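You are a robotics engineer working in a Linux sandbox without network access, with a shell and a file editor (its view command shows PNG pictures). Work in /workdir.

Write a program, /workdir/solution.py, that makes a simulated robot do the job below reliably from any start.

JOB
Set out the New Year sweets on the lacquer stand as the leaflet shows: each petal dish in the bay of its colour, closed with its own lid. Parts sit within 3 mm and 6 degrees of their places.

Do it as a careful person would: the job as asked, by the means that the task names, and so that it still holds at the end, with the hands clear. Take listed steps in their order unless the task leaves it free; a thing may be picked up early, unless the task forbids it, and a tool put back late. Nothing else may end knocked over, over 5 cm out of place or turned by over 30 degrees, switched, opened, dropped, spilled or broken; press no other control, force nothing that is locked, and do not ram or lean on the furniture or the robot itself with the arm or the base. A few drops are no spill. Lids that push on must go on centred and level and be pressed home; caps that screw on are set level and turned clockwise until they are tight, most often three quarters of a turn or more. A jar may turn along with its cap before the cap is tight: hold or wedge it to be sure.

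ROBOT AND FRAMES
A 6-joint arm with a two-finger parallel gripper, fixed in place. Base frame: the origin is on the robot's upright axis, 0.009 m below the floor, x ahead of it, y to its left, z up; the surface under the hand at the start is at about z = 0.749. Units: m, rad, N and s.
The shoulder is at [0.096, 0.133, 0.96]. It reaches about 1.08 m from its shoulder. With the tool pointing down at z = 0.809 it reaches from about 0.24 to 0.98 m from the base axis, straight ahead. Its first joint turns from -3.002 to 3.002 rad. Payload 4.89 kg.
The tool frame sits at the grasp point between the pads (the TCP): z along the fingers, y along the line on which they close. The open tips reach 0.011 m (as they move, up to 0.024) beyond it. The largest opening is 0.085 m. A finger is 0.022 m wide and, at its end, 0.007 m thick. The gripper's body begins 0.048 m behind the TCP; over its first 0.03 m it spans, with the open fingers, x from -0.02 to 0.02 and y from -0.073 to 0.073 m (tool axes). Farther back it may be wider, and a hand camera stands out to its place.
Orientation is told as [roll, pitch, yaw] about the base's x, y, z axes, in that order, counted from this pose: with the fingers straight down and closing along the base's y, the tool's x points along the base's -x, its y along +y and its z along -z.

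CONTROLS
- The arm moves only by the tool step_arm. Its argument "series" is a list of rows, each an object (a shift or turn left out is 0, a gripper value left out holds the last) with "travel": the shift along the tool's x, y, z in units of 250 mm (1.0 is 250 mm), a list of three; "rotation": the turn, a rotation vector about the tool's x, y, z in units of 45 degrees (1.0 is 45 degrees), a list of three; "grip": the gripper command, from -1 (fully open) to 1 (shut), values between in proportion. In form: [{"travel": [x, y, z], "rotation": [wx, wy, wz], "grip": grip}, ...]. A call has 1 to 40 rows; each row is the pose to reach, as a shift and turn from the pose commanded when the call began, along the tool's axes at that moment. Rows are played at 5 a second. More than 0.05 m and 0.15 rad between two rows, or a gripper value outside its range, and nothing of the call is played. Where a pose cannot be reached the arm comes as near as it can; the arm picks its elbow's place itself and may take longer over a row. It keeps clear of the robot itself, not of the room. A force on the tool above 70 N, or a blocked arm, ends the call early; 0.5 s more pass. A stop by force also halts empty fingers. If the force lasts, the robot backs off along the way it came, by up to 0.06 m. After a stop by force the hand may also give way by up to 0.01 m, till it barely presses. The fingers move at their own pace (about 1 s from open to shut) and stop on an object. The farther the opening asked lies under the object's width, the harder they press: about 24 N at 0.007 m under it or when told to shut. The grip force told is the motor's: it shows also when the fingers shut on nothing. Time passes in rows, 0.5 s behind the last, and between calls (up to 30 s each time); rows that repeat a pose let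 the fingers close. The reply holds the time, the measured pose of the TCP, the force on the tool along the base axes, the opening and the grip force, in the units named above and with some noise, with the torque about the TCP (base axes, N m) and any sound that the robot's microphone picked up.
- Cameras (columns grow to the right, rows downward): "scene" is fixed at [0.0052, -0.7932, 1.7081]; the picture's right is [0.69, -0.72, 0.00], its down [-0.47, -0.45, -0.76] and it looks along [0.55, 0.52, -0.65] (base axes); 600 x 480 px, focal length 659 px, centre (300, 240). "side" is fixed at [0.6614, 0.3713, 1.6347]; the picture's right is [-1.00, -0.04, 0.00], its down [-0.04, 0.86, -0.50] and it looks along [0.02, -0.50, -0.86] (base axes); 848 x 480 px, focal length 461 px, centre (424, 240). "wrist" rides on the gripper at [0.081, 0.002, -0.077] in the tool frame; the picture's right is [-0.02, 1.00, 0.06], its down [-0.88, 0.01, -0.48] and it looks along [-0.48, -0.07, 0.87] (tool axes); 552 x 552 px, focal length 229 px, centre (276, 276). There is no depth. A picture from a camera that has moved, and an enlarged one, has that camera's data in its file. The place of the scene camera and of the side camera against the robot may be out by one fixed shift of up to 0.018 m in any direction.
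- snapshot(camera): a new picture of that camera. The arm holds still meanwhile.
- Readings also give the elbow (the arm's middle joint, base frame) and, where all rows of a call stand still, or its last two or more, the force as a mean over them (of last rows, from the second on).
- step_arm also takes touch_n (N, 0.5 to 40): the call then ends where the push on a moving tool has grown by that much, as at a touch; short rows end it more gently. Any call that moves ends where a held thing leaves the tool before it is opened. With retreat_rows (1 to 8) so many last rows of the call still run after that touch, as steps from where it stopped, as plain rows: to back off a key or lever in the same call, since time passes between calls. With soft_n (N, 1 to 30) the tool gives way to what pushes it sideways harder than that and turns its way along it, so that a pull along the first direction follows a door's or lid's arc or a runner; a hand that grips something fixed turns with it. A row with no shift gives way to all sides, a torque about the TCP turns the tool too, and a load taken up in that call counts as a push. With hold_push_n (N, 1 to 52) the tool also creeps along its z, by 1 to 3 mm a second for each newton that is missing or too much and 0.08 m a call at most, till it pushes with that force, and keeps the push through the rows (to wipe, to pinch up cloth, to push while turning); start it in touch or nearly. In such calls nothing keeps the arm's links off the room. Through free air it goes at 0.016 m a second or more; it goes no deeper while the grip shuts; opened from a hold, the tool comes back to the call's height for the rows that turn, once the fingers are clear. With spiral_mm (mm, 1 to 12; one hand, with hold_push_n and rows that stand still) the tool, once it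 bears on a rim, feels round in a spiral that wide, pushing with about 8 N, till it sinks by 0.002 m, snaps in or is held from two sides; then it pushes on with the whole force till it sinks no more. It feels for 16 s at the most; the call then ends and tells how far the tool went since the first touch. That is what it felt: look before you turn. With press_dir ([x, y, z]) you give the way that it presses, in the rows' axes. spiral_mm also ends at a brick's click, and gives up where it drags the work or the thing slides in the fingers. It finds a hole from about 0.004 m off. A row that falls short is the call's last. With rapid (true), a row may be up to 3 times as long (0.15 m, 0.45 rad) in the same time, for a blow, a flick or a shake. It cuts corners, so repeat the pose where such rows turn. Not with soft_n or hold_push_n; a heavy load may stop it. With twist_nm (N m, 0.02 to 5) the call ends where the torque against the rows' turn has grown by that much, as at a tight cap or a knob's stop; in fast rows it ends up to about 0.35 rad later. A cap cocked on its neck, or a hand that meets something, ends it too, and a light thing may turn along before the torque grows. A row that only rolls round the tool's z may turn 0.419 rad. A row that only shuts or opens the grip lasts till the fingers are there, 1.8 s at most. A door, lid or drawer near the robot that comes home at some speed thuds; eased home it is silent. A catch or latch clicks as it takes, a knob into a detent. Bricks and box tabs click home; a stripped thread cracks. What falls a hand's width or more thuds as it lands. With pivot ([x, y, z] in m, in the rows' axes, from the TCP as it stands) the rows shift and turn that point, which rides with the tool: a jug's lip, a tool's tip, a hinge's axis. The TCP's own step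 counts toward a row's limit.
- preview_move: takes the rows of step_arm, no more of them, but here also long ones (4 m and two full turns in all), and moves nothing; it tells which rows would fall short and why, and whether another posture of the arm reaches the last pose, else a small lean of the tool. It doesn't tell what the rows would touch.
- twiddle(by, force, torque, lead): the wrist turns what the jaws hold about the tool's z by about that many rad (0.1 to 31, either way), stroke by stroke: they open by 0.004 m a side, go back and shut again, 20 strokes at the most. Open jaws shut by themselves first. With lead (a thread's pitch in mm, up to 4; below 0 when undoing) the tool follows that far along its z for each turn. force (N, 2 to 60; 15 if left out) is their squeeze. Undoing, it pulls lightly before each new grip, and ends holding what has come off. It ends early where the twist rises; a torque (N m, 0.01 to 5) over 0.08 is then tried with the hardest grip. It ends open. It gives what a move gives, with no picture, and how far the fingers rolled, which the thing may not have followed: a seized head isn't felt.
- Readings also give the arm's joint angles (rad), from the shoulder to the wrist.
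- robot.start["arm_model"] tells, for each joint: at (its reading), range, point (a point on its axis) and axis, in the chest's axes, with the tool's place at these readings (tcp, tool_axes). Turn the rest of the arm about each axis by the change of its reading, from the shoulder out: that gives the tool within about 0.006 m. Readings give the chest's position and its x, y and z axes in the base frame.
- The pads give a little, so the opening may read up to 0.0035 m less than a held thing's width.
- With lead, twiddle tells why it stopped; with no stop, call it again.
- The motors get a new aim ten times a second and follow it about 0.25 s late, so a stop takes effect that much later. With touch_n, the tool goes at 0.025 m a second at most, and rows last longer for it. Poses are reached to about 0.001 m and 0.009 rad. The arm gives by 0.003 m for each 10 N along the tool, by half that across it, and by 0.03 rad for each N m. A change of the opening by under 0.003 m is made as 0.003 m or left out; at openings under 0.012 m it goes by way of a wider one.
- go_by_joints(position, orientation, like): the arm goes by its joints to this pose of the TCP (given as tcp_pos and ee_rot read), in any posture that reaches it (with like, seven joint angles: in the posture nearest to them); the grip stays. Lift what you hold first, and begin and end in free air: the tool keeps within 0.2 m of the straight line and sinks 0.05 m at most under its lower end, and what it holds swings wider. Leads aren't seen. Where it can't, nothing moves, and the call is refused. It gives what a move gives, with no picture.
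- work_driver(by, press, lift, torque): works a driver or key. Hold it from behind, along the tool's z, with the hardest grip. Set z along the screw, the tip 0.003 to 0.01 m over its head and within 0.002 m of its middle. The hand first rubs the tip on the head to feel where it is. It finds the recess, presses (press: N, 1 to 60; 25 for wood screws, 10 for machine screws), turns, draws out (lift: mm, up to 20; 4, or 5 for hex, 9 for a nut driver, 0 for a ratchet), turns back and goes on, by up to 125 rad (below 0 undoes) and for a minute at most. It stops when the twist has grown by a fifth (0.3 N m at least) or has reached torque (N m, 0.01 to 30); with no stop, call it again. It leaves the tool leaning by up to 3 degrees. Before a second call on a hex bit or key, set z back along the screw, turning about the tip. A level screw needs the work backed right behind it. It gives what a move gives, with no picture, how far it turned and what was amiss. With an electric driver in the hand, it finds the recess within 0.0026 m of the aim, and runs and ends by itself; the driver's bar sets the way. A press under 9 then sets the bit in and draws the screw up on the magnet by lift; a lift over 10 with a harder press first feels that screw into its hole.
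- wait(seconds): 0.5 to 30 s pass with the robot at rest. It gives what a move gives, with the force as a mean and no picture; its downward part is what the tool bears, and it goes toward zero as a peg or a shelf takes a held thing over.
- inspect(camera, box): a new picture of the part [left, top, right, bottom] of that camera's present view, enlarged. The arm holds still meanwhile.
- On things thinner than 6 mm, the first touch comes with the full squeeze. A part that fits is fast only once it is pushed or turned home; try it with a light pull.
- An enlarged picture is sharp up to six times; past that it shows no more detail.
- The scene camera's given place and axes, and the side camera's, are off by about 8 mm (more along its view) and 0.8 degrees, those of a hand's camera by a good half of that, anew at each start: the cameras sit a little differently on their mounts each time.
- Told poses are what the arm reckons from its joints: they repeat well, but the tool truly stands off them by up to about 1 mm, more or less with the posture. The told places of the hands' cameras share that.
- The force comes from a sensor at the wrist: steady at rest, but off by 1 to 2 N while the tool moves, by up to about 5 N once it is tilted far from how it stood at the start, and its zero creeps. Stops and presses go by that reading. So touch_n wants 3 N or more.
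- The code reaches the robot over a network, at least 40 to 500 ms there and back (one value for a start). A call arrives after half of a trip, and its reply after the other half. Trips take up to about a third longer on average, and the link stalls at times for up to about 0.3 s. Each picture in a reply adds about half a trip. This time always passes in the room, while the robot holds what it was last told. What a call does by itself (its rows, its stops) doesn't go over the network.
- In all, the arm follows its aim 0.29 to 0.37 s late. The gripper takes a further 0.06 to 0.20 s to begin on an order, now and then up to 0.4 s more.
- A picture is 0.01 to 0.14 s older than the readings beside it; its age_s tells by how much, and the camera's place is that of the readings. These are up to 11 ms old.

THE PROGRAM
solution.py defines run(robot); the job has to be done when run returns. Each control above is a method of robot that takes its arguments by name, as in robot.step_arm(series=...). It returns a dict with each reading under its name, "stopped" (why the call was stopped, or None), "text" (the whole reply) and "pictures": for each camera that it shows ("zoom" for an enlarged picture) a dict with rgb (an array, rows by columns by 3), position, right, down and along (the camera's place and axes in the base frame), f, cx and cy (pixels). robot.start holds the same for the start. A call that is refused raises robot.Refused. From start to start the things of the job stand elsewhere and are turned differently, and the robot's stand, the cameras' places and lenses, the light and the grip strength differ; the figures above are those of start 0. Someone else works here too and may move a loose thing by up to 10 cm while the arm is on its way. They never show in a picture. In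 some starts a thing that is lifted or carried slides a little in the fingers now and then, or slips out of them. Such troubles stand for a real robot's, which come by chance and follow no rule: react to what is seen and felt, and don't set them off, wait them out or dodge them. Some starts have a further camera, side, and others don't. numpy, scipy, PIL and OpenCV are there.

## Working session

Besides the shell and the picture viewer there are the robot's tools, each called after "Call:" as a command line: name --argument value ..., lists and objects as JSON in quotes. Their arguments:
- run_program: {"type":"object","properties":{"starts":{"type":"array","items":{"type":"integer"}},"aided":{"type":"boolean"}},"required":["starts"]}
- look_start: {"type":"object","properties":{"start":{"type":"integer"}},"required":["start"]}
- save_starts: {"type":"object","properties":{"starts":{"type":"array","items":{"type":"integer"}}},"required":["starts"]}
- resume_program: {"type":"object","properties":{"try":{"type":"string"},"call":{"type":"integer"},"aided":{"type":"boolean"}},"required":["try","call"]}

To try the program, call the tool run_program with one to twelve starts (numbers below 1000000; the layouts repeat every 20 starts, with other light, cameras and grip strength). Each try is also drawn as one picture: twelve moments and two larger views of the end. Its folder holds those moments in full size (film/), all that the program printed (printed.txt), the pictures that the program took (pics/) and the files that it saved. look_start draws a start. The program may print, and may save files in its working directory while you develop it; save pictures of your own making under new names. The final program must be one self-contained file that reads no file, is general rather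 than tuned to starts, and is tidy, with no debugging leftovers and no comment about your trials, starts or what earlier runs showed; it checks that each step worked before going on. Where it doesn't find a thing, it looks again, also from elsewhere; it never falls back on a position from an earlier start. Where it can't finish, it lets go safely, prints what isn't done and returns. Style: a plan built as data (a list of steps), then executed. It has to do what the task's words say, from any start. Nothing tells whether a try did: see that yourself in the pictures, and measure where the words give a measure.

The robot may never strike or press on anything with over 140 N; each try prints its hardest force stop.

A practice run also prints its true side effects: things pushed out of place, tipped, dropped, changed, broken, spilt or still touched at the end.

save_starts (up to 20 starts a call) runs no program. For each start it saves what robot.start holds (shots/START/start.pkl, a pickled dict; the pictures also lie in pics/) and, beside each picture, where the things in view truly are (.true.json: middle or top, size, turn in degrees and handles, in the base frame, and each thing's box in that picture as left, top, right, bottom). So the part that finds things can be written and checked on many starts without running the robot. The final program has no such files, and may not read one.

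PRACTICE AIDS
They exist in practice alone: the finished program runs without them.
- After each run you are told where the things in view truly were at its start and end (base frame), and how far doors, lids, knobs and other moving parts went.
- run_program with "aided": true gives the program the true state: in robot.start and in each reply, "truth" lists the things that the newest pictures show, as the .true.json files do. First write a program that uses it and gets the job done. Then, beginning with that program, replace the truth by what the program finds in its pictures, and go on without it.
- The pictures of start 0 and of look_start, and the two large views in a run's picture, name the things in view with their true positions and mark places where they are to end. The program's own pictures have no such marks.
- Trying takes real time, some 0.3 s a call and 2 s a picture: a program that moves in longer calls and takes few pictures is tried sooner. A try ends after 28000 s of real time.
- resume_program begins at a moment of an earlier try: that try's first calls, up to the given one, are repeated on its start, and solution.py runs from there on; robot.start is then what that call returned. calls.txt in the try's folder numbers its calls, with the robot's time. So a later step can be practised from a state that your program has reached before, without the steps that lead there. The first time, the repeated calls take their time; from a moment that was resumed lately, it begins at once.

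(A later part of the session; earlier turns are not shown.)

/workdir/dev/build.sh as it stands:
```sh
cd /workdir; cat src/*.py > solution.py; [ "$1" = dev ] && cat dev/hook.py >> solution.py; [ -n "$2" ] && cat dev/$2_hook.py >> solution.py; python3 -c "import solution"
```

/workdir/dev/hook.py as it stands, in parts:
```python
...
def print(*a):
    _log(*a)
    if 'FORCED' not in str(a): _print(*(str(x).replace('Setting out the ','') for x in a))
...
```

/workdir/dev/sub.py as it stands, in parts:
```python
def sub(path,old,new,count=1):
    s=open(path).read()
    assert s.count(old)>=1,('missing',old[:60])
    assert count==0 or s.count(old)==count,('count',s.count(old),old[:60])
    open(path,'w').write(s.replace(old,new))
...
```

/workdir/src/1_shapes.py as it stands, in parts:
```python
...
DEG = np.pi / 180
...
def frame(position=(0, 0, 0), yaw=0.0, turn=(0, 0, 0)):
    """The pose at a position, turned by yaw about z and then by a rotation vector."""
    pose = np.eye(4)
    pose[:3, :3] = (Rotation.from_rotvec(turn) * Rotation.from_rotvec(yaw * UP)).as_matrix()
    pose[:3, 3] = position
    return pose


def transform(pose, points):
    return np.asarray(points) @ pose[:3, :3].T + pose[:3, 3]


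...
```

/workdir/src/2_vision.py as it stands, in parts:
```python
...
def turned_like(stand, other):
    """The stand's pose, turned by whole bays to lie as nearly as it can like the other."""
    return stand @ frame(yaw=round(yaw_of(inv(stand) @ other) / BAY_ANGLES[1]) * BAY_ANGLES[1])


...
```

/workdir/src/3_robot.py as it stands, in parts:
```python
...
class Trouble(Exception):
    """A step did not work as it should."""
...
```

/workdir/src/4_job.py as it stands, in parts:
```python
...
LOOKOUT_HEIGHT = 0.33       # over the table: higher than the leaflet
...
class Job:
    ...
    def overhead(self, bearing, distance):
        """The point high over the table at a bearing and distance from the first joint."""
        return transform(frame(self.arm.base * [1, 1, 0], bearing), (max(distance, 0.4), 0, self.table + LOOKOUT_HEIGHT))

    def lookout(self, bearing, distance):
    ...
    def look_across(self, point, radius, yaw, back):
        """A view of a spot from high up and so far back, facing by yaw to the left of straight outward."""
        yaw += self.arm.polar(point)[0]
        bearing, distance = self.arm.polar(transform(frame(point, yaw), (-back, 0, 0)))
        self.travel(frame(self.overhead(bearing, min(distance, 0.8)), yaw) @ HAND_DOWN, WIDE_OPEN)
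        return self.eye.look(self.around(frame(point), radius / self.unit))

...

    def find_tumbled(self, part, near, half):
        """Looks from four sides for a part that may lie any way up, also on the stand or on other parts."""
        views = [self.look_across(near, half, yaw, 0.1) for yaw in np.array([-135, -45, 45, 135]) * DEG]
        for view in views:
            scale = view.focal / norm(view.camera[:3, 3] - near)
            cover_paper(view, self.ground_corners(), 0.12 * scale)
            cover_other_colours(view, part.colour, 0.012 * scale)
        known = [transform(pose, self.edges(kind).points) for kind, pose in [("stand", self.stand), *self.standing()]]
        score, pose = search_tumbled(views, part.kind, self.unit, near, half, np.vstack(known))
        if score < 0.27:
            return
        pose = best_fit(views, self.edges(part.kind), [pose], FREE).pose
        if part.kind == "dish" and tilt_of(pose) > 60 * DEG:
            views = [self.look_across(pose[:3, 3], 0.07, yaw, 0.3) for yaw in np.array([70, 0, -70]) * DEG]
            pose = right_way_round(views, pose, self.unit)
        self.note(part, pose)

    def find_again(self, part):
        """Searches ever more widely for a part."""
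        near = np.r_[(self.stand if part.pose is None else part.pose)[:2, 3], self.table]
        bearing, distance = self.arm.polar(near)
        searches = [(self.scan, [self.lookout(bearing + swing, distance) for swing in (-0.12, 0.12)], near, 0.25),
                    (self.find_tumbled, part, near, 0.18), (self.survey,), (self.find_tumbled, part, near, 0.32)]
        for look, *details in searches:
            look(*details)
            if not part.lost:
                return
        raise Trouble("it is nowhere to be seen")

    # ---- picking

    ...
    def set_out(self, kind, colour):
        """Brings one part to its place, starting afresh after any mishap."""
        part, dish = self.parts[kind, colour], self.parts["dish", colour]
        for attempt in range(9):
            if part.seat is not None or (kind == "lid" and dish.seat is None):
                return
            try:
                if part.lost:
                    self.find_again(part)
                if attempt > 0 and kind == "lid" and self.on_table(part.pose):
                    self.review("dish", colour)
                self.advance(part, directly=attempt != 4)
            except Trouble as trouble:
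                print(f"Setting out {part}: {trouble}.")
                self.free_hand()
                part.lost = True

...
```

```bash
cd /workdir && cat src/2_vision.py
```

```text
# ---------------------------------------------------------------- pictures

def sample(image, pixels, mode=cv2.INTER_LINEAR, outside=0):
    """The image's values at a list or a grid of pixels."""
    grid = np.asarray(pixels, np.float32)
    values = cv2.remap(image, grid if grid.ndim == 3 else grid[None], None, mode, borderValue=outside)
    return values if grid.ndim == 3 else values[0]


def edge_tensor(rgb, blur):
    """The xx, xy and yy products of the colour gradient."""
    smooth = cv2.GaussianBlur(rgb, (0, 0), blur)
    gx, gy = cv2.Sobel(smooth, -1, 1, 0, scale=1 / 8), cv2.Sobel(smooth, -1, 0, 1, scale=1 / 8)
    return np.dstack([(gx * gx).sum(axis=2), (gx * gy).sum(axis=2), (gy * gy).sum(axis=2)])


def hull_of(pixels):
    return cv2.convexHull(pixels.round().astype(np.int32))


class View:
    """A picture with its camera, and a mask of what is known to be in the way."""

    def __init__(self, picture, correction=np.eye(4)):
        self.told = frame(picture["position"])
        self.told[:3, :3] = Rotation.from_matrix(np.c_[picture["right"], picture["down"], picture["along"]]).as_matrix()
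        self.camera = self.told @ correction
        self.focal = picture["f"]
        self.middle = np.array([picture["cx"], picture["cy"]]) - 0.5
        self.rgb = np.asarray(picture["rgb"], np.float32)
        self.tensor = edge_tensor(self.rgb, 0.9)
        self.covered = np.zeros(self.rgb.shape[:2], np.uint8)

    def project(self, points, camera=None):
        local = transform(inv(self.camera if camera is None else camera), points)
        return self.middle + self.focal * local[..., :2] / np.maximum(local[..., 2:], 0.005)

    def cover_pixels(self, pixels, rim):
        cv2.fillConvexPoly(self.covered, hull_of(pixels), 1)
        cv2.polylines(self.covered, [hull_of(pixels)], True, 1, rim)

    def cover(self, pose, blocks):
        for block in blocks:
            self.cover_pixels(self.project(transform(pose, block)), 5)

    def shows(self, pixels):
        return sample(self.covered, pixels, cv2.INTER_NEAREST, outside=1) == 0

    def colours(self, points):
        pixels = self.project(points)
        return sample(self.rgb, pixels)[self.shows(pixels)]


class Matches(NamedTuple):
    """Edge points of a thing, each with the picture's edge that it was paired with."""
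    view: View
    points: np.ndarray
    pixels: np.ndarray
    across: np.ndarray      # normals in the picture, in metres per pixel
    looked_for: int

    def misses(self, pose, camera=None):
        return ((self.view.project(transform(pose, self.points), camera) - self.pixels) * self.across).sum(axis=1)


def match_edges(view, edges, pose, reach):
    """Pairs each edge point that shows with a clear edge of the picture within about `reach` metres."""
    points = transform(pose, edges.points)
    rays = view.camera[:3, 3] - points
    pixels = view.project(points)
    shown = (edges.facing @ pose[:3, :3].T @ rays[:, :, None] > 0).any(axis=(1, 2)) & view.shows(pixels)
    along = view.project(transform(pose, edges.points + MM * edges.tangents)) - pixels
    normals = along[:, ::-1] * [1, -1] / (norm(along, axis=1, keepdims=True) + 1e-9)
    pixel_size = np.maximum(-rays @ view.camera[:3, 2], 0.005) / view.focal
    spread = np.maximum(reach / pixel_size, 1.0)
    steps = np.linspace(-2.5, 2.5, 41)
    rake = pixels[:, None] + (normals * spread[:, None])[:, None] * steps[:, None]
    xx, xy, yy = np.moveaxis(sample(view.tensor, rake, cv2.INTER_CUBIC), 2, 0)
    nx, ny = normals.T[:, :, None]
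    crossing = xx * nx ** 2 + 2 * xy * nx * ny + yy * ny ** 2
    strength = np.sqrt(np.maximum(crossing, 0))
    left, mid, right = strength[:, :-2], strength[:, 1:-1], strength[:, 2:]
    peaks = (mid > left) & (mid >= right) & (mid > 1.5) & (crossing > 0.85 * (xx + yy))[:, 1:-1]
    merit = peaks * mid / (mid + 8) * np.exp(-steps[1:-1] ** 2 / 2)
    rows = np.flatnonzero(shown & peaks.any(axis=1))
    best = merit[rows].argmax(axis=1)
    left, mid, right = left[rows, best], mid[rows, best], right[rows, best]
    shift = (steps[best + 1] + (steps[1] - steps[0]) * (right - left) / (4 * mid - 2 * left - 2 * right + 1e-6))
    return Matches(view, edges.points[rows], pixels[rows] + normals[rows] * (shift * spread[rows])[:, None],
                   normals[rows] * pixel_size[rows, None], int(shown.sum()))


class Fit(NamedTuple):
    pose: np.ndarray
    support: float          # the share of the edges looked for that lie where the pose puts them
    slack: np.ndarray       # its columns are changes of the pose that move the edges by about a millimetre


# How far a fit may shift along, and turn about, the thing's own axes.
LEVEL = np.array([0.05, 0.05, 1e-7, 1e-6, 1e-6, 0.3])
UPRIGHT = np.array([0.05, 0.05, 0.05, 1e-6, 1e-6, 0.3])
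FREE = np.array([0.05, 0.05, 0.05, 0.3, 0.3, 0.3])


def changed(pose, change):
    return pose @ frame(change[:3], turn=change[3:])


def fit_edges(views, edges, guess, freedom):
    """Moves a thing from the guess until its edges lie on the nearest ones of the pictures."""
    def misses(change):
        pose = changed(guess, change)
        return np.concatenate([m.misses(pose) for m in matches])

    change = np.zeros(6)
    for reach in np.array([2, 1.5, 1.5, 1, 0.7, 0.5, 0.35]) * MM:
        matches = [match_edges(view, edges, changed(guess, change), reach) for view in views]
        pixel_sizes = np.concatenate([norm(m.across, axis=1) for m in matches])
        if len(pixel_sizes) < 20:
            return Fit(guess, 0.0, np.zeros((6, 6)))
        noise = 0.5 * np.maximum(reach, pixel_sizes)
        now = misses(change)
        slopes = np.array([(misses(change + 1e-6 * axis) - now) / 1e-6 for axis in np.eye(6)]) * freedom[:, None]
        for _ in range(3):
            weighted = slopes / (noise ** 2 + now ** 2)
            change -= freedom * np.linalg.solve(weighted @ slopes.T + np.eye(6), weighted @ now + change / freedom)
            now = misses(change)
    on_edge = np.abs(now) < np.maximum(0.3 * MM, 0.7 * pixel_sizes)
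    stiffness = slopes @ slopes.T / (len(now) * MM ** 2) + np.eye(6)
    return Fit(changed(guess, change), on_edge.sum() / max(sum(m.looked_for for m in matches), 60),
               freedom[:, None] * np.linalg.cholesky(inv(stiffness)))


def best_fit(views, edges, guesses, freedom, hops=12):
    """The best fit from several guesses. Small hops free it where it has caught on a neighbouring edge."""
    best = max((fit_edges(views, edges, guess, freedom) for guess in guesses), key=lambda fit: fit.support)
    for hop in np.random.default_rng(0).normal(0, 0.8, (hops, 6)):
        if best.support > 0.92:
            break
        fit = fit_edges(views, edges, changed(best.pose, best.slack @ hop), freedom)
        if fit.support > best.support:
            best = fit
    return best


def edge_map(views, plane, half, step):
    """The pictures' edges laid onto a plane: a complex number a cell, with twice the gradient's angle."""
    count = fft.next_fast_len(int(2 * half / step))
    ticks = (np.arange(count) - count // 2) * step
    cells = transform(plane, np.dstack([*np.meshgrid(ticks, ticks), np.zeros((count, count))]))
    total, weights = np.zeros((count, count), np.complex64), np.zeros((count, count), np.float32)
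    for view in views:
        rays = view.camera[:3, 3] - cells
        steepness = rays @ plane[:3, 2] / norm(rays, axis=2)
        pixels = view.project(cells)
        blur = 0.4 * step * view.focal / norm(view.camera[:3, 3] - plane[:3, 3])
        xx, xy, yy = np.moveaxis(edge_tensor(sample(cv2.GaussianBlur(view.rgb, (0, 0), blur), pixels), 0.6), 2, 0)
        weight = cv2.erode(view.shows(pixels).astype(np.uint8), np.ones((5, 5))) * np.clip(4 * steepness - 1, 0, 1)
        total += weight * (xx - yy + 2j * xy) / (xx + yy + cv2.GaussianBlur(xx + yy, (0, 0), 2) + 20)
        weights += weight
    return total / np.maximum(weights, 1), ticks


def search(views, outline, base, half, step, yaws, count=1):
    """The best poses for an outline that stands on the xy plane of `base`, as (score, pose) pairs."""
    cells, ticks = edge_map(views, base @ frame(outline.points[0, 2] * UP), half, step)
    spectrum = fft.fft2(cells)
    spots = (outline.points[:, 0] + 1j * outline.points[:, 1]) / step
    normals = outline.tangents[:, 1] - 1j * outline.tangents[:, 0]
    scores, turns = np.zeros(cells.shape, np.float32), np.zeros(cells.shape)
    for yaw in yaws:
        turned = np.round(spots * np.exp(1j * yaw))
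        stamp = np.zeros_like(cells)
        np.add.at(stamp, (turned.imag.astype(int), turned.real.astype(int)), (normals * np.exp(1j * yaw)) ** 2)
        score = fft.ifft2(spectrum * fft.fft2(stamp).conj()).real / len(spots)
        turns[score > scores] = yaw
        scores = np.maximum(scores, score)
    found = []
    for _ in range(count):
        row, column = np.unravel_index(scores.argmax(), scores.shape)
        found.append((float(scores[row, column]), base @ frame((ticks[column], ticks[row], 0), turns[row, column])))
        cv2.circle(scores, (int(column), int(row)), round(0.03 / step), 0, -1)
    return found


def slanted_petals(view, unit, near, half):
    """Poses, at any slant, in which a petal outline would account for edges of one picture."""
    outline = loop(petal(), 0, 2.5).scaled(unit)
    lens = np.array([[view.focal, 0, view.middle[0]], [0, view.focal, view.middle[1]], [0, 0, 1]])
    poses = []
    for narrowing, ways in ((0, 1), (0.1, 3), (0.2, 5), (0.3, 7), (0.4, 9), (0.5, 11)):
        for way, height in product(at_height(circle(1, count=ways), 0), (0.015, 0.04, 0.065, 0.09)):
            squash = np.eye(3) - narrowing * np.outer(way, way)
            tangents = outline.tangents @ squash
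            shape = Edges(outline.points @ squash, tangents / norm(tangents, axis=1, keepdims=True), None)
            for _, flat in search([view], shape, frame(near + height * UP), half, 2.5 * MM, FULL_TURN[::2], 4):
                pixels = view.project(transform(flat, shape.points))
                _, turns, shifts, _ = cv2.solvePnPGeneric(outline.points, pixels, lens, None, flags=cv2.SOLVEPNP_IPPE)
                poses += [view.camera @ frame(shift[:, 0], turn=turn[:, 0])
                          for turn, shift in zip(turns, shifts) if np.isfinite(turn).all()]
    return np.array(poses)


def unexplained_edges(view, near, known):
    """The picture's edge tensor, evened out in strength and damped round the known edge points."""
    blur = 1.2 * MM * view.focal / norm(view.camera[:3, 3] - near)
    tensor = edge_tensor(view.rgb, blur)
    power = tensor[..., 0] + tensor[..., 2]
    weight = np.float32(view.covered == 0)
    for column, row in view.project(known).round().astype(int).tolist():
        cv2.circle(weight, (column, row), round(1.8 * blur), 0.3, -1)
    return tensor * (weight / (power + cv2.GaussianBlur(power, (0, 0), 3 * blur) + 5 / blur ** 2))[..., None]


def agreement(view, tensor, edges, underside, poses):
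    """For each of many poses, how well a part's edges run along a picture's, and how blank its underside looks."""
    turns, shifts = poses[:, :3, :3], poses[:, None, :3, 3]
    pixels, ahead, blank = (view.project(points @ turns.swapaxes(1, 2) + shifts)
                            for points in (edges.points, edges.points + MM * edges.tangents, underside))
    ny, nx = np.moveaxis((ahead - pixels) * [-1, 1], 2, 0)
    xx, xy, yy = np.moveaxis(sample(tensor, pixels), 2, 0)
    alike = ((xx - yy) * (nx ** 2 - ny ** 2) + 4 * xy * nx * ny) / (nx ** 2 + ny ** 2 + 1e-9)
    rays = (view.camera[:3, 3] - shifts) @ turns - edges.points
    shown = (np.einsum("efk,pek->pef", edges.facing, rays) > 0).any(axis=2)
    from_below = np.clip(-3 * rays[:, 0, 2] / norm(rays[:, 0], axis=1) - 0.6, 0, 1)
    busy = sample(tensor, blank)[..., ::2].sum(axis=2).mean(axis=1) - 0.2
    return (alike * shown).sum(axis=1) / (shown.sum(axis=1) + 1) - from_below * np.maximum(busy, 0)


def search_tumbled(views, kind, unit, near, half, known):
    """The score and pose of a part that may lie any way up: a shrinking crowd of guesses climbs to it."""
    def rated(poses):
        lowest = (poses[:, 2, :3] @ corners.T).min(axis=1) + poses[:, 2, 3] - near[2]
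        likely = (lowest > -0.006) & (lowest < 0.08) & ((poses[:, 2, 2] > -0.5) | (kind == "lid"))
        return likely * np.mean([agreement(*pair, edges, underside, poses) for pair in zip(views, tensors)], axis=0)

    edges = EDGES[kind].scaled(unit).only(slice(None, None, 3))
    underside, corners = UNDERSIDE * unit, np.vstack(BLOCKS[kind]) * unit
    tensors = [unexplained_edges(view, near, known) for view in views]
    petals = np.concatenate([slanted_petals(view, unit, near, half) for view in views])
    heights = (CHAMFER, DISH_TOP) if kind == "dish" else (PLUG_TOP, LID_EDGE_TOP)
    crowd = np.concatenate([petals @ frame(turn=(flip, 0, 0)) @ frame(-height * unit * UP)
                            for flip, height in product((0, np.pi), heights)])
    scores, chance = rated(crowd), np.random.default_rng(0)
    for count, stride in zip(np.geomspace(5000, 100, 60).astype(int), np.geomspace(1, 0.2, 60)):
        best = np.argsort(-scores)[:count]
        crowd, scores, trials = crowd[best], scores[best], crowd[best]
        shifts, turns = chance.normal(0, stride, (2, len(crowd), 3))
        trials[:, :3, 3] += shifts * [2 * MM, 2 * MM, 6 * MM]
        trials[:, :3, :3] = Rotation.from_rotvec(turns * [0.1, 0.1, 0.03]).as_matrix() @ trials[:, :3, :3]
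        tried = rated(trials)
        crowd[tried > scores], scores = trials[tried > scores], np.maximum(scores, tried)
    return scores.max(), crowd[scores.argmax()]


def right_way_round(views, pose, unit):
    """A dish on its side has the same outline both ways round; its underside is the face that looks blank."""
    def steepness(view, face):
        ray = transform(inv(face), view.camera[:3, 3])
        return -ray[2] / norm(ray)

    flip = frame(DISH_TOP * unit * UP, turn=(np.pi, 0, 0))
    view, face = max(product(views, (pose, pose @ flip)), key=lambda pair: steepness(*pair))
    colours = sample(cv2.GaussianBlur(view.rgb, (0, 0), 1), view.project(transform(face, UNDERSIDE * unit)))
    plane = np.c_[UNDERSIDE[:, :2], np.ones(len(UNDERSIDE))]
    mottle = norm(colours - plane @ np.linalg.lstsq(plane, colours)[0]) / norm(colours)
    return face if mottle < 0.05 else face @ flip


def search_stand(view, near, half, step, units):
    """The score, pose and unit of the likeliest stand; its yaw is good to a fifth of a turn only."""
    yaws = np.arange(0, 72 * DEG, step / 0.07)
    found = [(*search([view], OUTLINES["stand"].scaled(unit), frame(near), half, step, yaws)[0], unit)
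             for unit in units]
    return max(found, key=lambda entry: entry[0])


def turned_like(stand, other):
    """The stand's pose, turned by whole bays to lie as nearly as it can like the other."""
    return stand @ frame(yaw=round(yaw_of(inv(stand) @ other) / BAY_ANGLES[1]) * BAY_ANGLES[1])


def calibrate(views, stand, unit):
    """Refines the stand's pose and the unit; also gives the camera's correction and the worst view's support."""
    edges = EDGES["stand"].scaled(unit)
    matches = []
    for view in views:
        _, guess, seeming = search_stand(view, stand[:3, 3], 0.18, 1.2 * MM, unit * np.linspace(0.96, 1.04, 9))
        sight = guess[:3, 3] - view.camera[:3, 3]
        guesses = [frame(sight * (unit / seeming - 1 + error)) @ turned_like(guess, stand) for error in (-0.02, 0, 0.02)]
        fit = best_fit([view], edges, [best_fit([view], edges, guesses, UPRIGHT).pose], FREE)
        matches.append(match_edges(view, edges, fit.pose, 0.5 * MM))

    def unpack(values):
        return frame(values[:3], values[3]), np.diag([values[4]] * 3 + [1]), frame(values[5:8], turn=values[8:])

    def misses(values):
        pose, growth, correction = unpack(values)
        return [m.misses(pose @ growth, m.view.told @ correction) for m in matches]

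    first = np.r_[stand[:3, 3], yaw_of(stand), 1, np.zeros(6)]
    best = least_squares(lambda values: np.concatenate(misses(values)) / MM, first,
                         loss="soft_l1", f_scale=0.3, x_scale="jac").x
    support = min((np.abs(miss) < 0.7 * MM).sum() / max(m.looked_for, 60) for miss, m in zip(misses(best), matches))
    stand, _, correction = unpack(best)
    return stand, unit * best[4], correction, support


# Each colour's share of green, and its share of red less that of blue.
COLOURS = {"white": (0.338, 0.02), "blue": (0.30, -0.28), "green": (0.435, -0.02),
           "yellow": (0.40, 0.37), "pink": (0.27, 0.12)}
COLOUR_SPREAD = (0.015, 0.06)
GLARE = 3.0                 # the misfit of a colour that glare has washed out to white
COLOUR_SPOTS = {"bay": loop(petal(-5), DECK_TOP, 3).points,
                "dish": loop(petal(-RIM_WIDTH / 2), DISH_TOP, 3).points,
                "lid": loop(petal(-LID_BEVEL / 2), (LID_EDGE_TOP + LID_TOP) / 2, 3).points}


def unlikeness(rgb, paleness=0.0):
    """How unlike each of the COLOURS, washed out by that share, a colour is; along a new last axis."""
    red, green, blue = np.moveaxis((rgb + 1) / (rgb + 1).sum(axis=-1, keepdims=True), -1, 0)
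    shades = (1 - paleness) * np.array(list(COLOURS.values())) + paleness * np.array(COLOURS["white"])
    return norm((np.stack([green, red - blue], axis=-1)[..., None, :] - shades) / COLOUR_SPREAD, axis=-1)


def colour_misfits(views, points):
    """How unlike each of the COLOURS these points look, allowing for glare; all zero where they don't show."""
    rgb = np.vstack([view.colours(points) for view in views])
    if len(rgb) < 10:
        return np.zeros(len(COLOURS))
    misfits = np.min([unlikeness(rgb, paleness) + GLARE * paleness for paleness in np.linspace(0, 1, 9)], axis=0)
    return np.median(misfits, axis=0)


def patches(view, colour, tolerance):
    alike = unlikeness(cv2.GaussianBlur(view.rgb, (0, 0), 1))[..., list(COLOURS).index(colour)] < tolerance
    return cv2.morphologyEx(np.uint8(alike), cv2.MORPH_OPEN, np.ones((3, 3)))


def cover_other_colours(view, colour, margin):
    """Covers all that is farther than a margin of pixels from anything of about this colour."""
    view.covered[cv2.distanceTransform(1 - patches(view, colour, 3), cv2.DIST_L2, 3) > margin] = 1


def cover_paper(view, ground, size):
    """Covers the leaflet: anything white beyond the ground's corners that is over size pixels long."""
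    white = patches(view, "white", 1.2) & (view.covered == 0) & (view.rgb[..., 1] > np.percentile(view.rgb[..., 1], 30))
    cv2.fillConvexPoly(white, hull_of(view.project(ground)), 0)
    for contour in cv2.findContours(white, cv2.RETR_EXTERNAL, cv2.CHAIN_APPROX_SIMPLE)[0]:
        if 2 * cv2.minEnclosingCircle(contour)[1] > size:
            view.cover_pixels(contour, 12)
```

```bash
cd /workdir && sh dev/build.sh && awk 'length > 120 {print FILENAME": "FNR": "length}' solution.py; python3 -m pyflakes solution.py 2>/dev/null; wc solution.py; cat dev/hook.py; ls dev runs | head -120
```

```text
solution.py: 538: 121
solution.py: 842: 121
 1330  7896 66148 solution.py


# ---- practice logging
import time as _time
def _r(x,k=1,n=1): return np.round(np.asarray(x,float)*k,n).tolist()
_S={'truth':{},'t':0,'n':0}
class _Spy:
    def __init__(s,r): s._r=r; s.start=r.start; s.Refused=r.Refused; s._see(r.start)
    def _see(s,rep):
        _S['t']=rep.get('t',_S['t'])
        for t in rep.get('truth') or []: _S['truth'][t['name']]=t
    def __getattr__(s,n):
        def f(**k):
            _S['n']+=1
            rep=getattr(s._r,n)(**k); s._see(rep)
            if rep.get('stopped'): _log('   stopped:',rep['stopped'][:60],rep.get('wrist_force'),rep.get('finger_gap'))
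            for l in rep['text'].split('\n'):
                if 'sound' in l or 'heard' in l: _log('   ',l)
            return rep
        return f
_print=print
def _log(*a):
    with open('log.txt','a') as f: _print(f"[{_S['n']} {_S['t']:.0f}s]",*a,file=f)
def print(*a):
    _log(*a)
    if 'FORCED' not in str(a): _print(*(str(x).replace('Setting out the ','') for x in a))
def _wrap(cls,name,after=None,before=None):
    f=getattr(cls,name)
    def g(self,*a,**k):
        if before: before(self,*a)
        r=f(self,*a,**k)
        if after: after(self,r,*a)
        return r
    setattr(cls,name,g)
_bf=best_fit
def best_fit(*a,**k):
    import sys
    r=_bf(*a,**k); who=sys._getframe(1).f_code.co_name
    if who!='calibrate': _log('   fit',who,round(r.support,2),_r(r.pose[:3,3],1e3),'yaw',_r(yaw_of(r.pose)/DEG),'tilt',_r(tilt_of(r.pose)/DEG))
    return r
def _tr(p):
    t=_S['truth'].get(f'{p.colour} petal {p.kind}'); return t and (t['centre'],t['yaw'],t['tilt'])
_wrap(Job,'measure_stand',lambda s,r,*a:_log('stand',r,r and _r(s.stand[:3,3],1e3),'unit',_r(s.unit,1e3,4),_r(s.eye.correction[:3,3],1e3)))
_wrap(Job,'set_out',before=lambda s,*a:_log('==',*a))
_wrap(Job,'take',lambda s,r,*a:_log('  took gap',s.arm.gap))
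_wrap(Job,'hover',lambda s,r,p,g:_log('  hover skew',_r(tilt_of(g.hold@g.pose)/DEG,1,0),'twist',_r(yaw_of(g.pose@HAND_DOWN)/DEG,1,0),'lean',_r(tilt_of(g.pose@HAND_DOWN)/DEG,1,0),'tool lean',_r(tilt_of(s.arm.pose@HAND_DOWN)/DEG,1,0),'w',_r(g.width,1e3),'crowd',_r(s.crowding(p,p.pose@g.pose,g.width))))
_wrap(Job,'find_tumbled',lambda s,r,p,*a:_log('  tumbled',p.lost,_tr(p)))
_wrap(Job,'retrieve',before=lambda s,p:print('retrieve',p,'tilt',_r(tilt_of(p.pose)/DEG,1,0)))
_wrap(Job,'put_down',lambda s,r:_log('  put down',_r(s.arm.pose[:3,3],1e3),'lean',_r(tilt_of(s.arm.pose@HAND_DOWN)/DEG,1,0)))
_wrap(Job,'name',before=lambda s,k,S:[_log('  sighting',k,_r(P[:3,3],1e3,0),_r(m)) for P,m in S])
_wrap(Job,'review',before=lambda s,*a:_log('== review',*a))
_st=search_tumbled
def search_tumbled(*a):
    r=_st(*a); _log('  tumbled score',_r(r[0],1,2)); return r
_wrap(Job,'measure_hold',lambda s,r:_log('  hold',_r(s.hold[:3,3],1e3),_r(Rotation.from_matrix((HAND_DOWN@s.hold)[:3,:3]).as_euler('ZYX'),1/DEG),'gap',s.arm.gap,_tr(s.held)))
def _ph(s,r,p,f):
    e=inv(s.goal(p))@s.arm.pose@s.hold; _log('  press',r,'err',_r(e[:3,3],1e3,2),_r(Rotation.from_matrix(e[:3,:3]).as_rotvec(),1/DEG,2))
_wrap(Job,'press_home',_ph,lambda s,p,f:_ph(s,'before',p,f))
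_wrap(Job,'check_seat',lambda s,r,p,a:(_log if r else print)('  SEAT',r,p,a,r and _r((inv(s.bays[p.colour])@p.seat)[:2,3],1e3,2),_tr(p)))
_run=run
def run(robot):
    t=_time.process_time(); spy=_Spy(robot); _run(spy); _log('cpu',round(_time.process_time()-t))
    if _S['truth']:
        spy.snapshot(camera='scene'); spy.snapshot(camera='wrist')
        T=_S['truth']; st=[t for n,t in T.items() if 'stand' in n][0]; u=st['size'][0]/275.3
        out=[]
        for k in ('dish','lid'):
            for i,c in enumerate(('pink','yellow','green','blue','white')):
                t=T[f'{c} petal {k}']; a=st['yaw']+90+72*i
                e=np.array(t['centre'])-[*st['centre'][:2],st['foot_top_z'][0]]-u*np.array([80.45*np.cos(a*DEG),80.45*np.sin(a*DEG),35.4 if k=='dish' else 63.8])
                out.append((_r(norm(e),1e3),abs((t['yaw']-a+180)%360-180),t['tilt']))
                if out[-1][0]>2.5 or out[-1][1]>3 or t['tilt']>2: print('BAD',c,k,out[-1])
        print('END worst',np.max(out,axis=0))
dev:
base.py
build.sh
cal0.npy
cals.pkl
collect.py
drop_hook.py
fitted.pkl
flip_hook.py
geo1.py
geo2.py
geo3.py
hook.py
lib.py
mont.py
pet.pkl
pic.py
sub.py
t_cal.py
t_cal2.py
t_close.py
t_geo.py
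t_paper.py
t_pet.py
t_sur.py
t_tum.py

runs:
002_start0
003_start0
004_start1
004_start10
004_start15
004_start16
004_start2
004_start3
004_start4
004_start5
004_start6
004_start7
004_start8
004_start9
005_start0
006_start0
006_start1
006_start2
006_start3
006_start5
006_start8
007_start10
007_start11
007_start12
007_start13
007_start14
007_start17
007_start4
007_start6
007_start7
007_start9
008_start1
008_start5
008_start6
008_start8
009_start100
009_start101
009_start102
009_start103
009_start104
009_start107
010_start102
010_start104
010_start110
010_start112
011_start104
011_start110
011_start112
012_start104
012_start110
012_start112
013_start105
013_start109
013_start112
014_start100
014_start101
014_start111
014_start113
014_start114
014_start118
015_start114
015_start115
015_start116
016_start101
016_start113
016_start114
016_start117
016_start119
016_start123
```

```bash
cd /workdir && cat dev/sub.py dev/drop_hook.py && grep -n "tumbled\|nowhere\|FORCED" runs/016_start119/log.txt | head -30; grep -n "tumbled\|nowhere\|FORCED" runs/016_start117/log.txt | head -40
```

```text
def sub(path,old,new,count=1):
    s=open(path).read()
    assert s.count(old)>=1,('missing',old[:60])
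    assert count==0 or s.count(old)==count,('count',s.count(old),old[:60])
    open(path,'w').write(s.replace(old,new))
def between(path,a,b,new):
    s=open(path).read(); i=s.index(a); j=s.index(b,i) if b else len(s)
    open(path,'w').write(s[:i]+new+s[j:])

# ---- practice: forced drops
import os as _os
_rng=None; _dropped=set()
def _drop(job):
    g=job.arm.gap
    try: job.arm.robot.step_arm(series=[{'grip':float(1-2*min(g+0.012,.085)/.085)}]*3)
    finally: pass
    job.arm.rest(1.0); job.arm.read(job.arm.robot.step_arm(series=[{'grip':1.0}]*3))
    raise Trouble('FORCED DROP')
_lu=Job.line_up
def _line_up(s,p,h):
    global _rng
    if _rng is None: _rng=np.random.default_rng(int(s.stand[0,3]*1e6))
    if str(p) not in _dropped:
        _dropped.add(str(p))
        if _rng.random()<DROP_SHARE[p.kind]:
            r=DROP_RADIUS*np.sqrt(_rng.random()); a=_rng.random()*6.283
            s.arm.move(frame((r*np.cos(a),r*np.sin(a),0))@s.arm.pose@frame(yaw=_rng.normal()*r*6))
            _drop(s)
    return _lu(s,p,h)
Job.line_up=_line_up
DROP_SHARE={'dish':.5,'lid':.5}; DROP_RADIUS=.06
_pl=Job.place
def _place(s,p):
    if _rng is not None and _rng.random()<.0:
        a=_rng.random()*6.283; r=.1*np.sqrt(_rng.random()); y=_rng.uniform(-1,1); print('stand belief shifted',_r(r,1e3,0),_r(y/DEG,1,0))
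        s.stand=frame((r*np.cos(a),r*np.sin(a),0))@s.stand@frame(yaw=y)
    return _pl(s,p)
Job.place=_place
34:[65 108s] Setting out the white dish: FORCED DROP.
40:[85 142s]   tumbled score 0.42
41:[85 142s]    fit find_tumbled 0.61 [561.6, -101.3, 767.5] yaw -123.4 tilt 20.4
42:[85 142s]   tumbled False ([0.558, -0.097, 0.784], -123.0, 21)
132:[192 311s] Setting out the yellow dish: FORCED DROP.
139:[212 341s]   tumbled score 0.4
140:[212 341s]    fit find_tumbled 0.71 [688.6, -23.6, 760.4] yaw 25.8 tilt 0.7
141:[212 341s]   tumbled False ([0.689, -0.023, 0.778], 26.0, 0)
220:[284 450s] Setting out the blue lid: FORCED DROP.
223:[301 481s]   tumbled score 0.35
224:[301 481s]    fit find_tumbled 0.7 [548.5, -56.3, 794.3] yaw 146.6 tilt 24.2
225:[301 481s]   tumbled False ([0.548, -0.05, 0.807], 147.0, 25)
296:[387 626s] Setting out the yellow lid: FORCED DROP.
297:[402 653s]   tumbled score 0.51
298:[402 653s]    fit find_tumbled 0.72 [670.6, 23.8, 760.6] yaw 51.1 tilt 0.5
299:[402 653s]   tumbled False ([0.671, 0.024, 0.775], 51.0, 0)
359:[477 777s] Setting out the pink lid: FORCED DROP.
360:[492 804s]   tumbled score 0.27
361:[492 804s]   tumbled True ([0.673, -0.064, 0.782], -33.0, 67)
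374:[548 904s]   tumbled score 0.22
375:[548 904s]   tumbled True ([0.673, -0.064, 0.782], -33.0, 67)
376:[548 904s] Setting out the pink lid: it is nowhere to be seen.
377:[562 961s]   tumbled score 0.24
378:[562 961s]   tumbled True ([0.673, -0.064, 0.782], -33.0, 67)
391:[619 1070s]   tumbled score 0.23
392:[619 1070s]   tumbled True ([0.673, -0.064, 0.782], -33.0, 67)
393:[619 1070s] Setting out the pink lid: it is nowhere to be seen.
394:[633 1125s]   tumbled score 0.25
395:[633 1125s]   tumbled True ([0.673, -0.064, 0.782], -33.0, 67)
408:[689 1225s]   tumbled score 0.22
55:[89 182s] Setting out the blue dish: FORCED DROP.
64:[112 225s]   tumbled score 0.23
65:[112 225s]   tumbled True ([0.506, -0.031, 0.776], -94.0, 26)
113:[196 398s]   tumbled score 0.2
114:[196 398s]   tumbled True ([0.506, -0.031, 0.776], -94.0, 26)
115:[196 398s] Setting out the blue dish: it is nowhere to be seen.
124:[218 469s]   tumbled score 0.24
125:[218 469s]   tumbled True ([0.506, -0.031, 0.776], -94.0, 26)
173:[302 639s]   tumbled score 0.18
174:[302 639s]   tumbled True ([0.506, -0.031, 0.776], -94.0, 26)
175:[302 639s] Setting out the blue dish: it is nowhere to be seen.
184:[324 707s]   tumbled score 0.23
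185:[324 707s]   tumbled True ([0.506, -0.031, 0.776], -94.0, 26)
234:[410 881s]   tumbled score 0.2
235:[410 881s]   tumbled True ([0.506, -0.031, 0.776], -94.0, 26)
236:[410 881s] Setting out the blue dish: it is nowhere to be seen.
245:[432 949s]   tumbled score 0.21
246:[432 949s]   tumbled True ([0.506, -0.031, 0.776], -94.0, 26)
294:[517 1123s]   tumbled score 0.19
295:[517 1123s]   tumbled True ([0.506, -0.031, 0.776], -94.0, 26)
296:[517 1123s] Setting out the blue dish: it is nowhere to be seen.
305:[539 1196s]   tumbled score 0.24
306:[539 1196s]   tumbled True ([0.506, -0.031, 0.776], -94.0, 26)
354:[623 1367s]   tumbled score 0.19
355:[623 1367s]   tumbled True ([0.506, -0.031, 0.776], -94.0, 26)
356:[623 1367s] Setting out the blue dish: it is nowhere to be seen.
365:[645 1435s]   tumbled score 0.22
366:[645 1435s]   tumbled True ([0.506, -0.031, 0.776], -94.0, 26)
413:[728 1605s]   tumbled score 0.2
414:[728 1605s]   tumbled True ([0.506, -0.031, 0.776], -94.0, 26)
415:[728 1605s] Setting out the blue dish: it is nowhere to be seen.
424:[750 1672s]   tumbled score 0.23
425:[750 1672s]   tumbled True ([0.506, -0.031, 0.776], -94.0, 26)
472:[833 1840s]   tumbled score 0.18
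473:[833 1840s]   tumbled True ([0.506, -0.031, 0.776], -94.0, 26)
474:[833 1840s] Setting out the blue dish: it is nowhere to be seen.
483:[855 1909s]   tumbled score 0.24
484:[855 1909s]   tumbled True ([0.506, -0.031, 0.776], -94.0, 26)
531:[938 2081s]   tumbled score 0.18
532:[938 2081s]   tumbled True ([0.506, -0.031, 0.776], -94.0, 26)
```

```bash
cd /workdir && PYTHONPATH=dev python3 - <<'E'
from sub import *
p='src/4_job.py'
sub(p,'''    def find_tumbled(self, part, near, half):
        """Looks from four sides for a part that may lie any way up, also on the stand or on other parts."""
        views = [self.look_across(near, half, yaw, 0.1) for yaw in np.array([-135, -45, 45, 135]) * DEG]
''','''    def find_tumbled(self, part, near, half, yaws=(-135, -45, 45, 135), least_score=0.27):
        """Looks from all round for a part that may lie any way up, also on the stand or on other parts."""
        views = [self.look_across(near, half, yaw * DEG, 0.1) for yaw in yaws]
''')
sub(p,'if score < 0.27:','if score < least_score:')
sub(p,'''        """Searches ever more widely for a part."""''','''        """Searches ever more widely for a part, and at last for a half hidden one; returns whether it was found."""''')
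sub(p,'''(self.find_tumbled, part, near, 0.32)]
''','''(self.find_tumbled, part, near, 0.32),
                    (self.find_tumbled, part, near, 0.15, (145, 80, 0, -80, -145), 0.21)]
''')
sub(p,'''            if not part.lost:
                return
        raise Trouble("it is nowhere to be seen")
''','''            if not part.lost:
                return True
        print(f"Setting out {part}: it is nowhere to be seen.")
        return False
''')
sub(p,'''                if part.lost:
                    self.find_again(part)
''','''                if part.lost and not self.find_again(part):
                    return
''')
sub(p,'''        return transform(frame(self.arm.base * [1, 1, 0], bearing), (max(distance, 0.4), 0, self.table + LOOKOUT_HEIGHT))
''','''        axis = np.r_[self.arm.base[:2], self.table + LOOKOUT_HEIGHT]
        return transform(frame(axis, bearing), (max(distance, 0.4), 0, 0))
''')
sub('src/2_vision.py','''        guesses = [frame(sight * (unit / seeming - 1 + error)) @ turned_like(guess, stand) for error in (-0.02, 0, 0.02)]
''','''        guesses = [frame(sight * (unit / seeming - share)) @ turned_like(guess, stand) for share in (1.02, 1, 0.98)]
''')
E
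sh dev/build.sh dev drop
```

```text
(no output)
```

Call:
run_program --starts '[117,119]' --aided true

```text
start 117: the program ran to its end; ended at 2247 s after 996 calls; force stops 0; side effects: none; picture: runs/017_start117/film.png
truly, at the start (base frame, m): lacquer sweets stand middle [0.574, 0.078, 0.758], turned -35.0 degrees; pink petal dish middle [0.746, 0.44, 0.763], turned 29.0 degrees; pink petal lid middle [0.458, 0.319, 0.76], turned -38.0 degrees; yellow petal dish middle [0.74, 0.321, 0.763], turned 148.0 degrees; yellow petal lid middle [0.508, -0.191, 0.76], turned 166.0 degrees; green petal dish middle [0.892, -0.137, 0.763], turned 168.0 degrees; green petal lid middle [0.39, 0.48, 0.76], turned 75.0 degrees; blue petal dish middle [0.744, -0.277, 0.763], turned -138.0 degrees; blue petal lid middle [0.716, -0.182, 0.76], turned 161.0 degrees; white petal dish middle [0.793, 0.078, 0.763], turned -143.0 degrees; white petal lid middle [0.591, 0.329, 0.76], turned 5.0 degrees
truly, at the end (base frame, m): lacquer sweets stand middle [0.574, 0.078, 0.758], turned -35.0 degrees; pink petal dish middle [0.613, 0.136, 0.778], turned 56.0 degrees; pink petal lid middle [0.613, 0.136, 0.802], turned 55.0 degrees; yellow petal dish middle [0.53, 0.134, 0.778], turned 128.0 degrees; yellow petal lid middle [0.53, 0.134, 0.802], turned 128.0 degrees; green petal dish middle [0.506, 0.054, 0.778], turned -161.0 degrees; green petal lid middle [0.506, 0.054, 0.802], turned -161.0 degrees; blue petal dish middle [0.575, 0.006, 0.778], turned -88.0 degrees; blue petal lid middle [0.575, 0.006, 0.802], turned -88.0 degrees; white petal dish middle [0.642, 0.057, 0.778], turned -17.0 degrees; white petal lid middle [0.643, 0.056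, 0.802], turned -17.0 degrees
blue dish: it is nowhere to be seen.
retrieve the green dish tilt 33.0
retrieve the yellow dish tilt 91.0
retrieve the blue dish tilt 3.0
retrieve the white lid tilt 1.0
white lid: it is not where it was.
retrieve the blue lid tilt 43.0
retrieve the green lid tilt 73.0
yellow lid: it slipped out of the fingers.
pink lid: it slipped out of the fingers.
  SEAT False the blue lid 0.003 False ([0.575, 0.006, 0.802], -88.0, 0)
All five dishes are set out and closed.
END worst [1.9 1.  0. ]

start 119: the program ran to its end; ended at 1104 s after 657 calls; force stops 0; side effects: none; picture: runs/017_start119/film.png
truly, at the start (base frame, m): lacquer sweets stand middle [0.621, -0.056, 0.757], turned -136.0 degrees; pink petal dish middle [0.867, 0.016, 0.762], turned -94.0 degrees; pink petal lid middle [0.396, -0.306, 0.759], turned -53.0 degrees; yellow petal dish middle [0.636, -0.325, 0.762], turned 31.0 degrees; yellow petal lid middle [0.728, -0.436, 0.759], turned 108.0 degrees; green petal dish middle [0.691, 0.293, 0.762], turned -13.0 degrees; green petal lid middle [0.471, -0.442, 0.759], turned 134.0 degrees; blue petal dish middle [0.616, 0.204, 0.762], turned -18.0 degrees; blue petal lid middle [0.841, 0.182, 0.759], turned -176.0 degrees; white petal dish middle [0.705, 0.177, 0.762], turned 11.0 degrees; white petal lid middle [0.828, -0.401, 0.759], turned 103.0 degrees
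truly, at the end (base frame, m): lacquer sweets stand middle [0.621, -0.056, 0.757], turned -136.0 degrees; pink petal dish middle [0.674, -0.111, 0.778], turned -46.0 degrees; pink petal lid middle [0.675, -0.111, 0.804], turned -46.0 degrees; yellow petal dish middle [0.689, -0.022, 0.778], turned 26.0 degrees; yellow petal lid middle [0.689, -0.022, 0.804], turned 26.0 degrees; green petal dish middle [0.61, 0.018, 0.778], turned 98.0 degrees; green petal lid middle [0.61, 0.019, 0.804], turned 98.0 degrees; blue petal dish middle [0.547, -0.044, 0.778], turned 171.0 degrees; blue petal lid middle [0.547, -0.045, 0.804], turned 171.0 degrees; white petal dish middle [0.586, -0.124, 0.778], turned -118.0 degrees; white petal lid middle [0.586, -0.124, 0.804], turned -118.0 degrees
white dish: it slipped out of the fingers.
yellow dish: it slipped out of the fingers.
retrieve the blue lid tilt 27.0
retrieve the green lid tilt 63.0
green lid: it slipped out of the fingers.
retrieve the pink lid tilt 25.0
All five dishes are set out and closed.
END worst [2.1 1.  0. ]
```

```bash
cd /workdir && sh dev/build.sh && awk 'length > 120 {print FILENAME": "FNR": "length}' solution.py; tail -5 solution.py; ls runs/017_start119
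```

```text
    job = Job(robot)
    if not carry_out(job, make_plan()):
        carry_out(job, [(Job.free_hand,), (Job.withdraw,)])
    undone = [str(part) for part in job.parts.values() if part.seat is None]
    print(f"Not set out: {', '.join(undone)}." if undone else "All five dishes are set out and closed.")
calls.txt
film
film.png
log.txt
pics
printed.txt
solution.py
```

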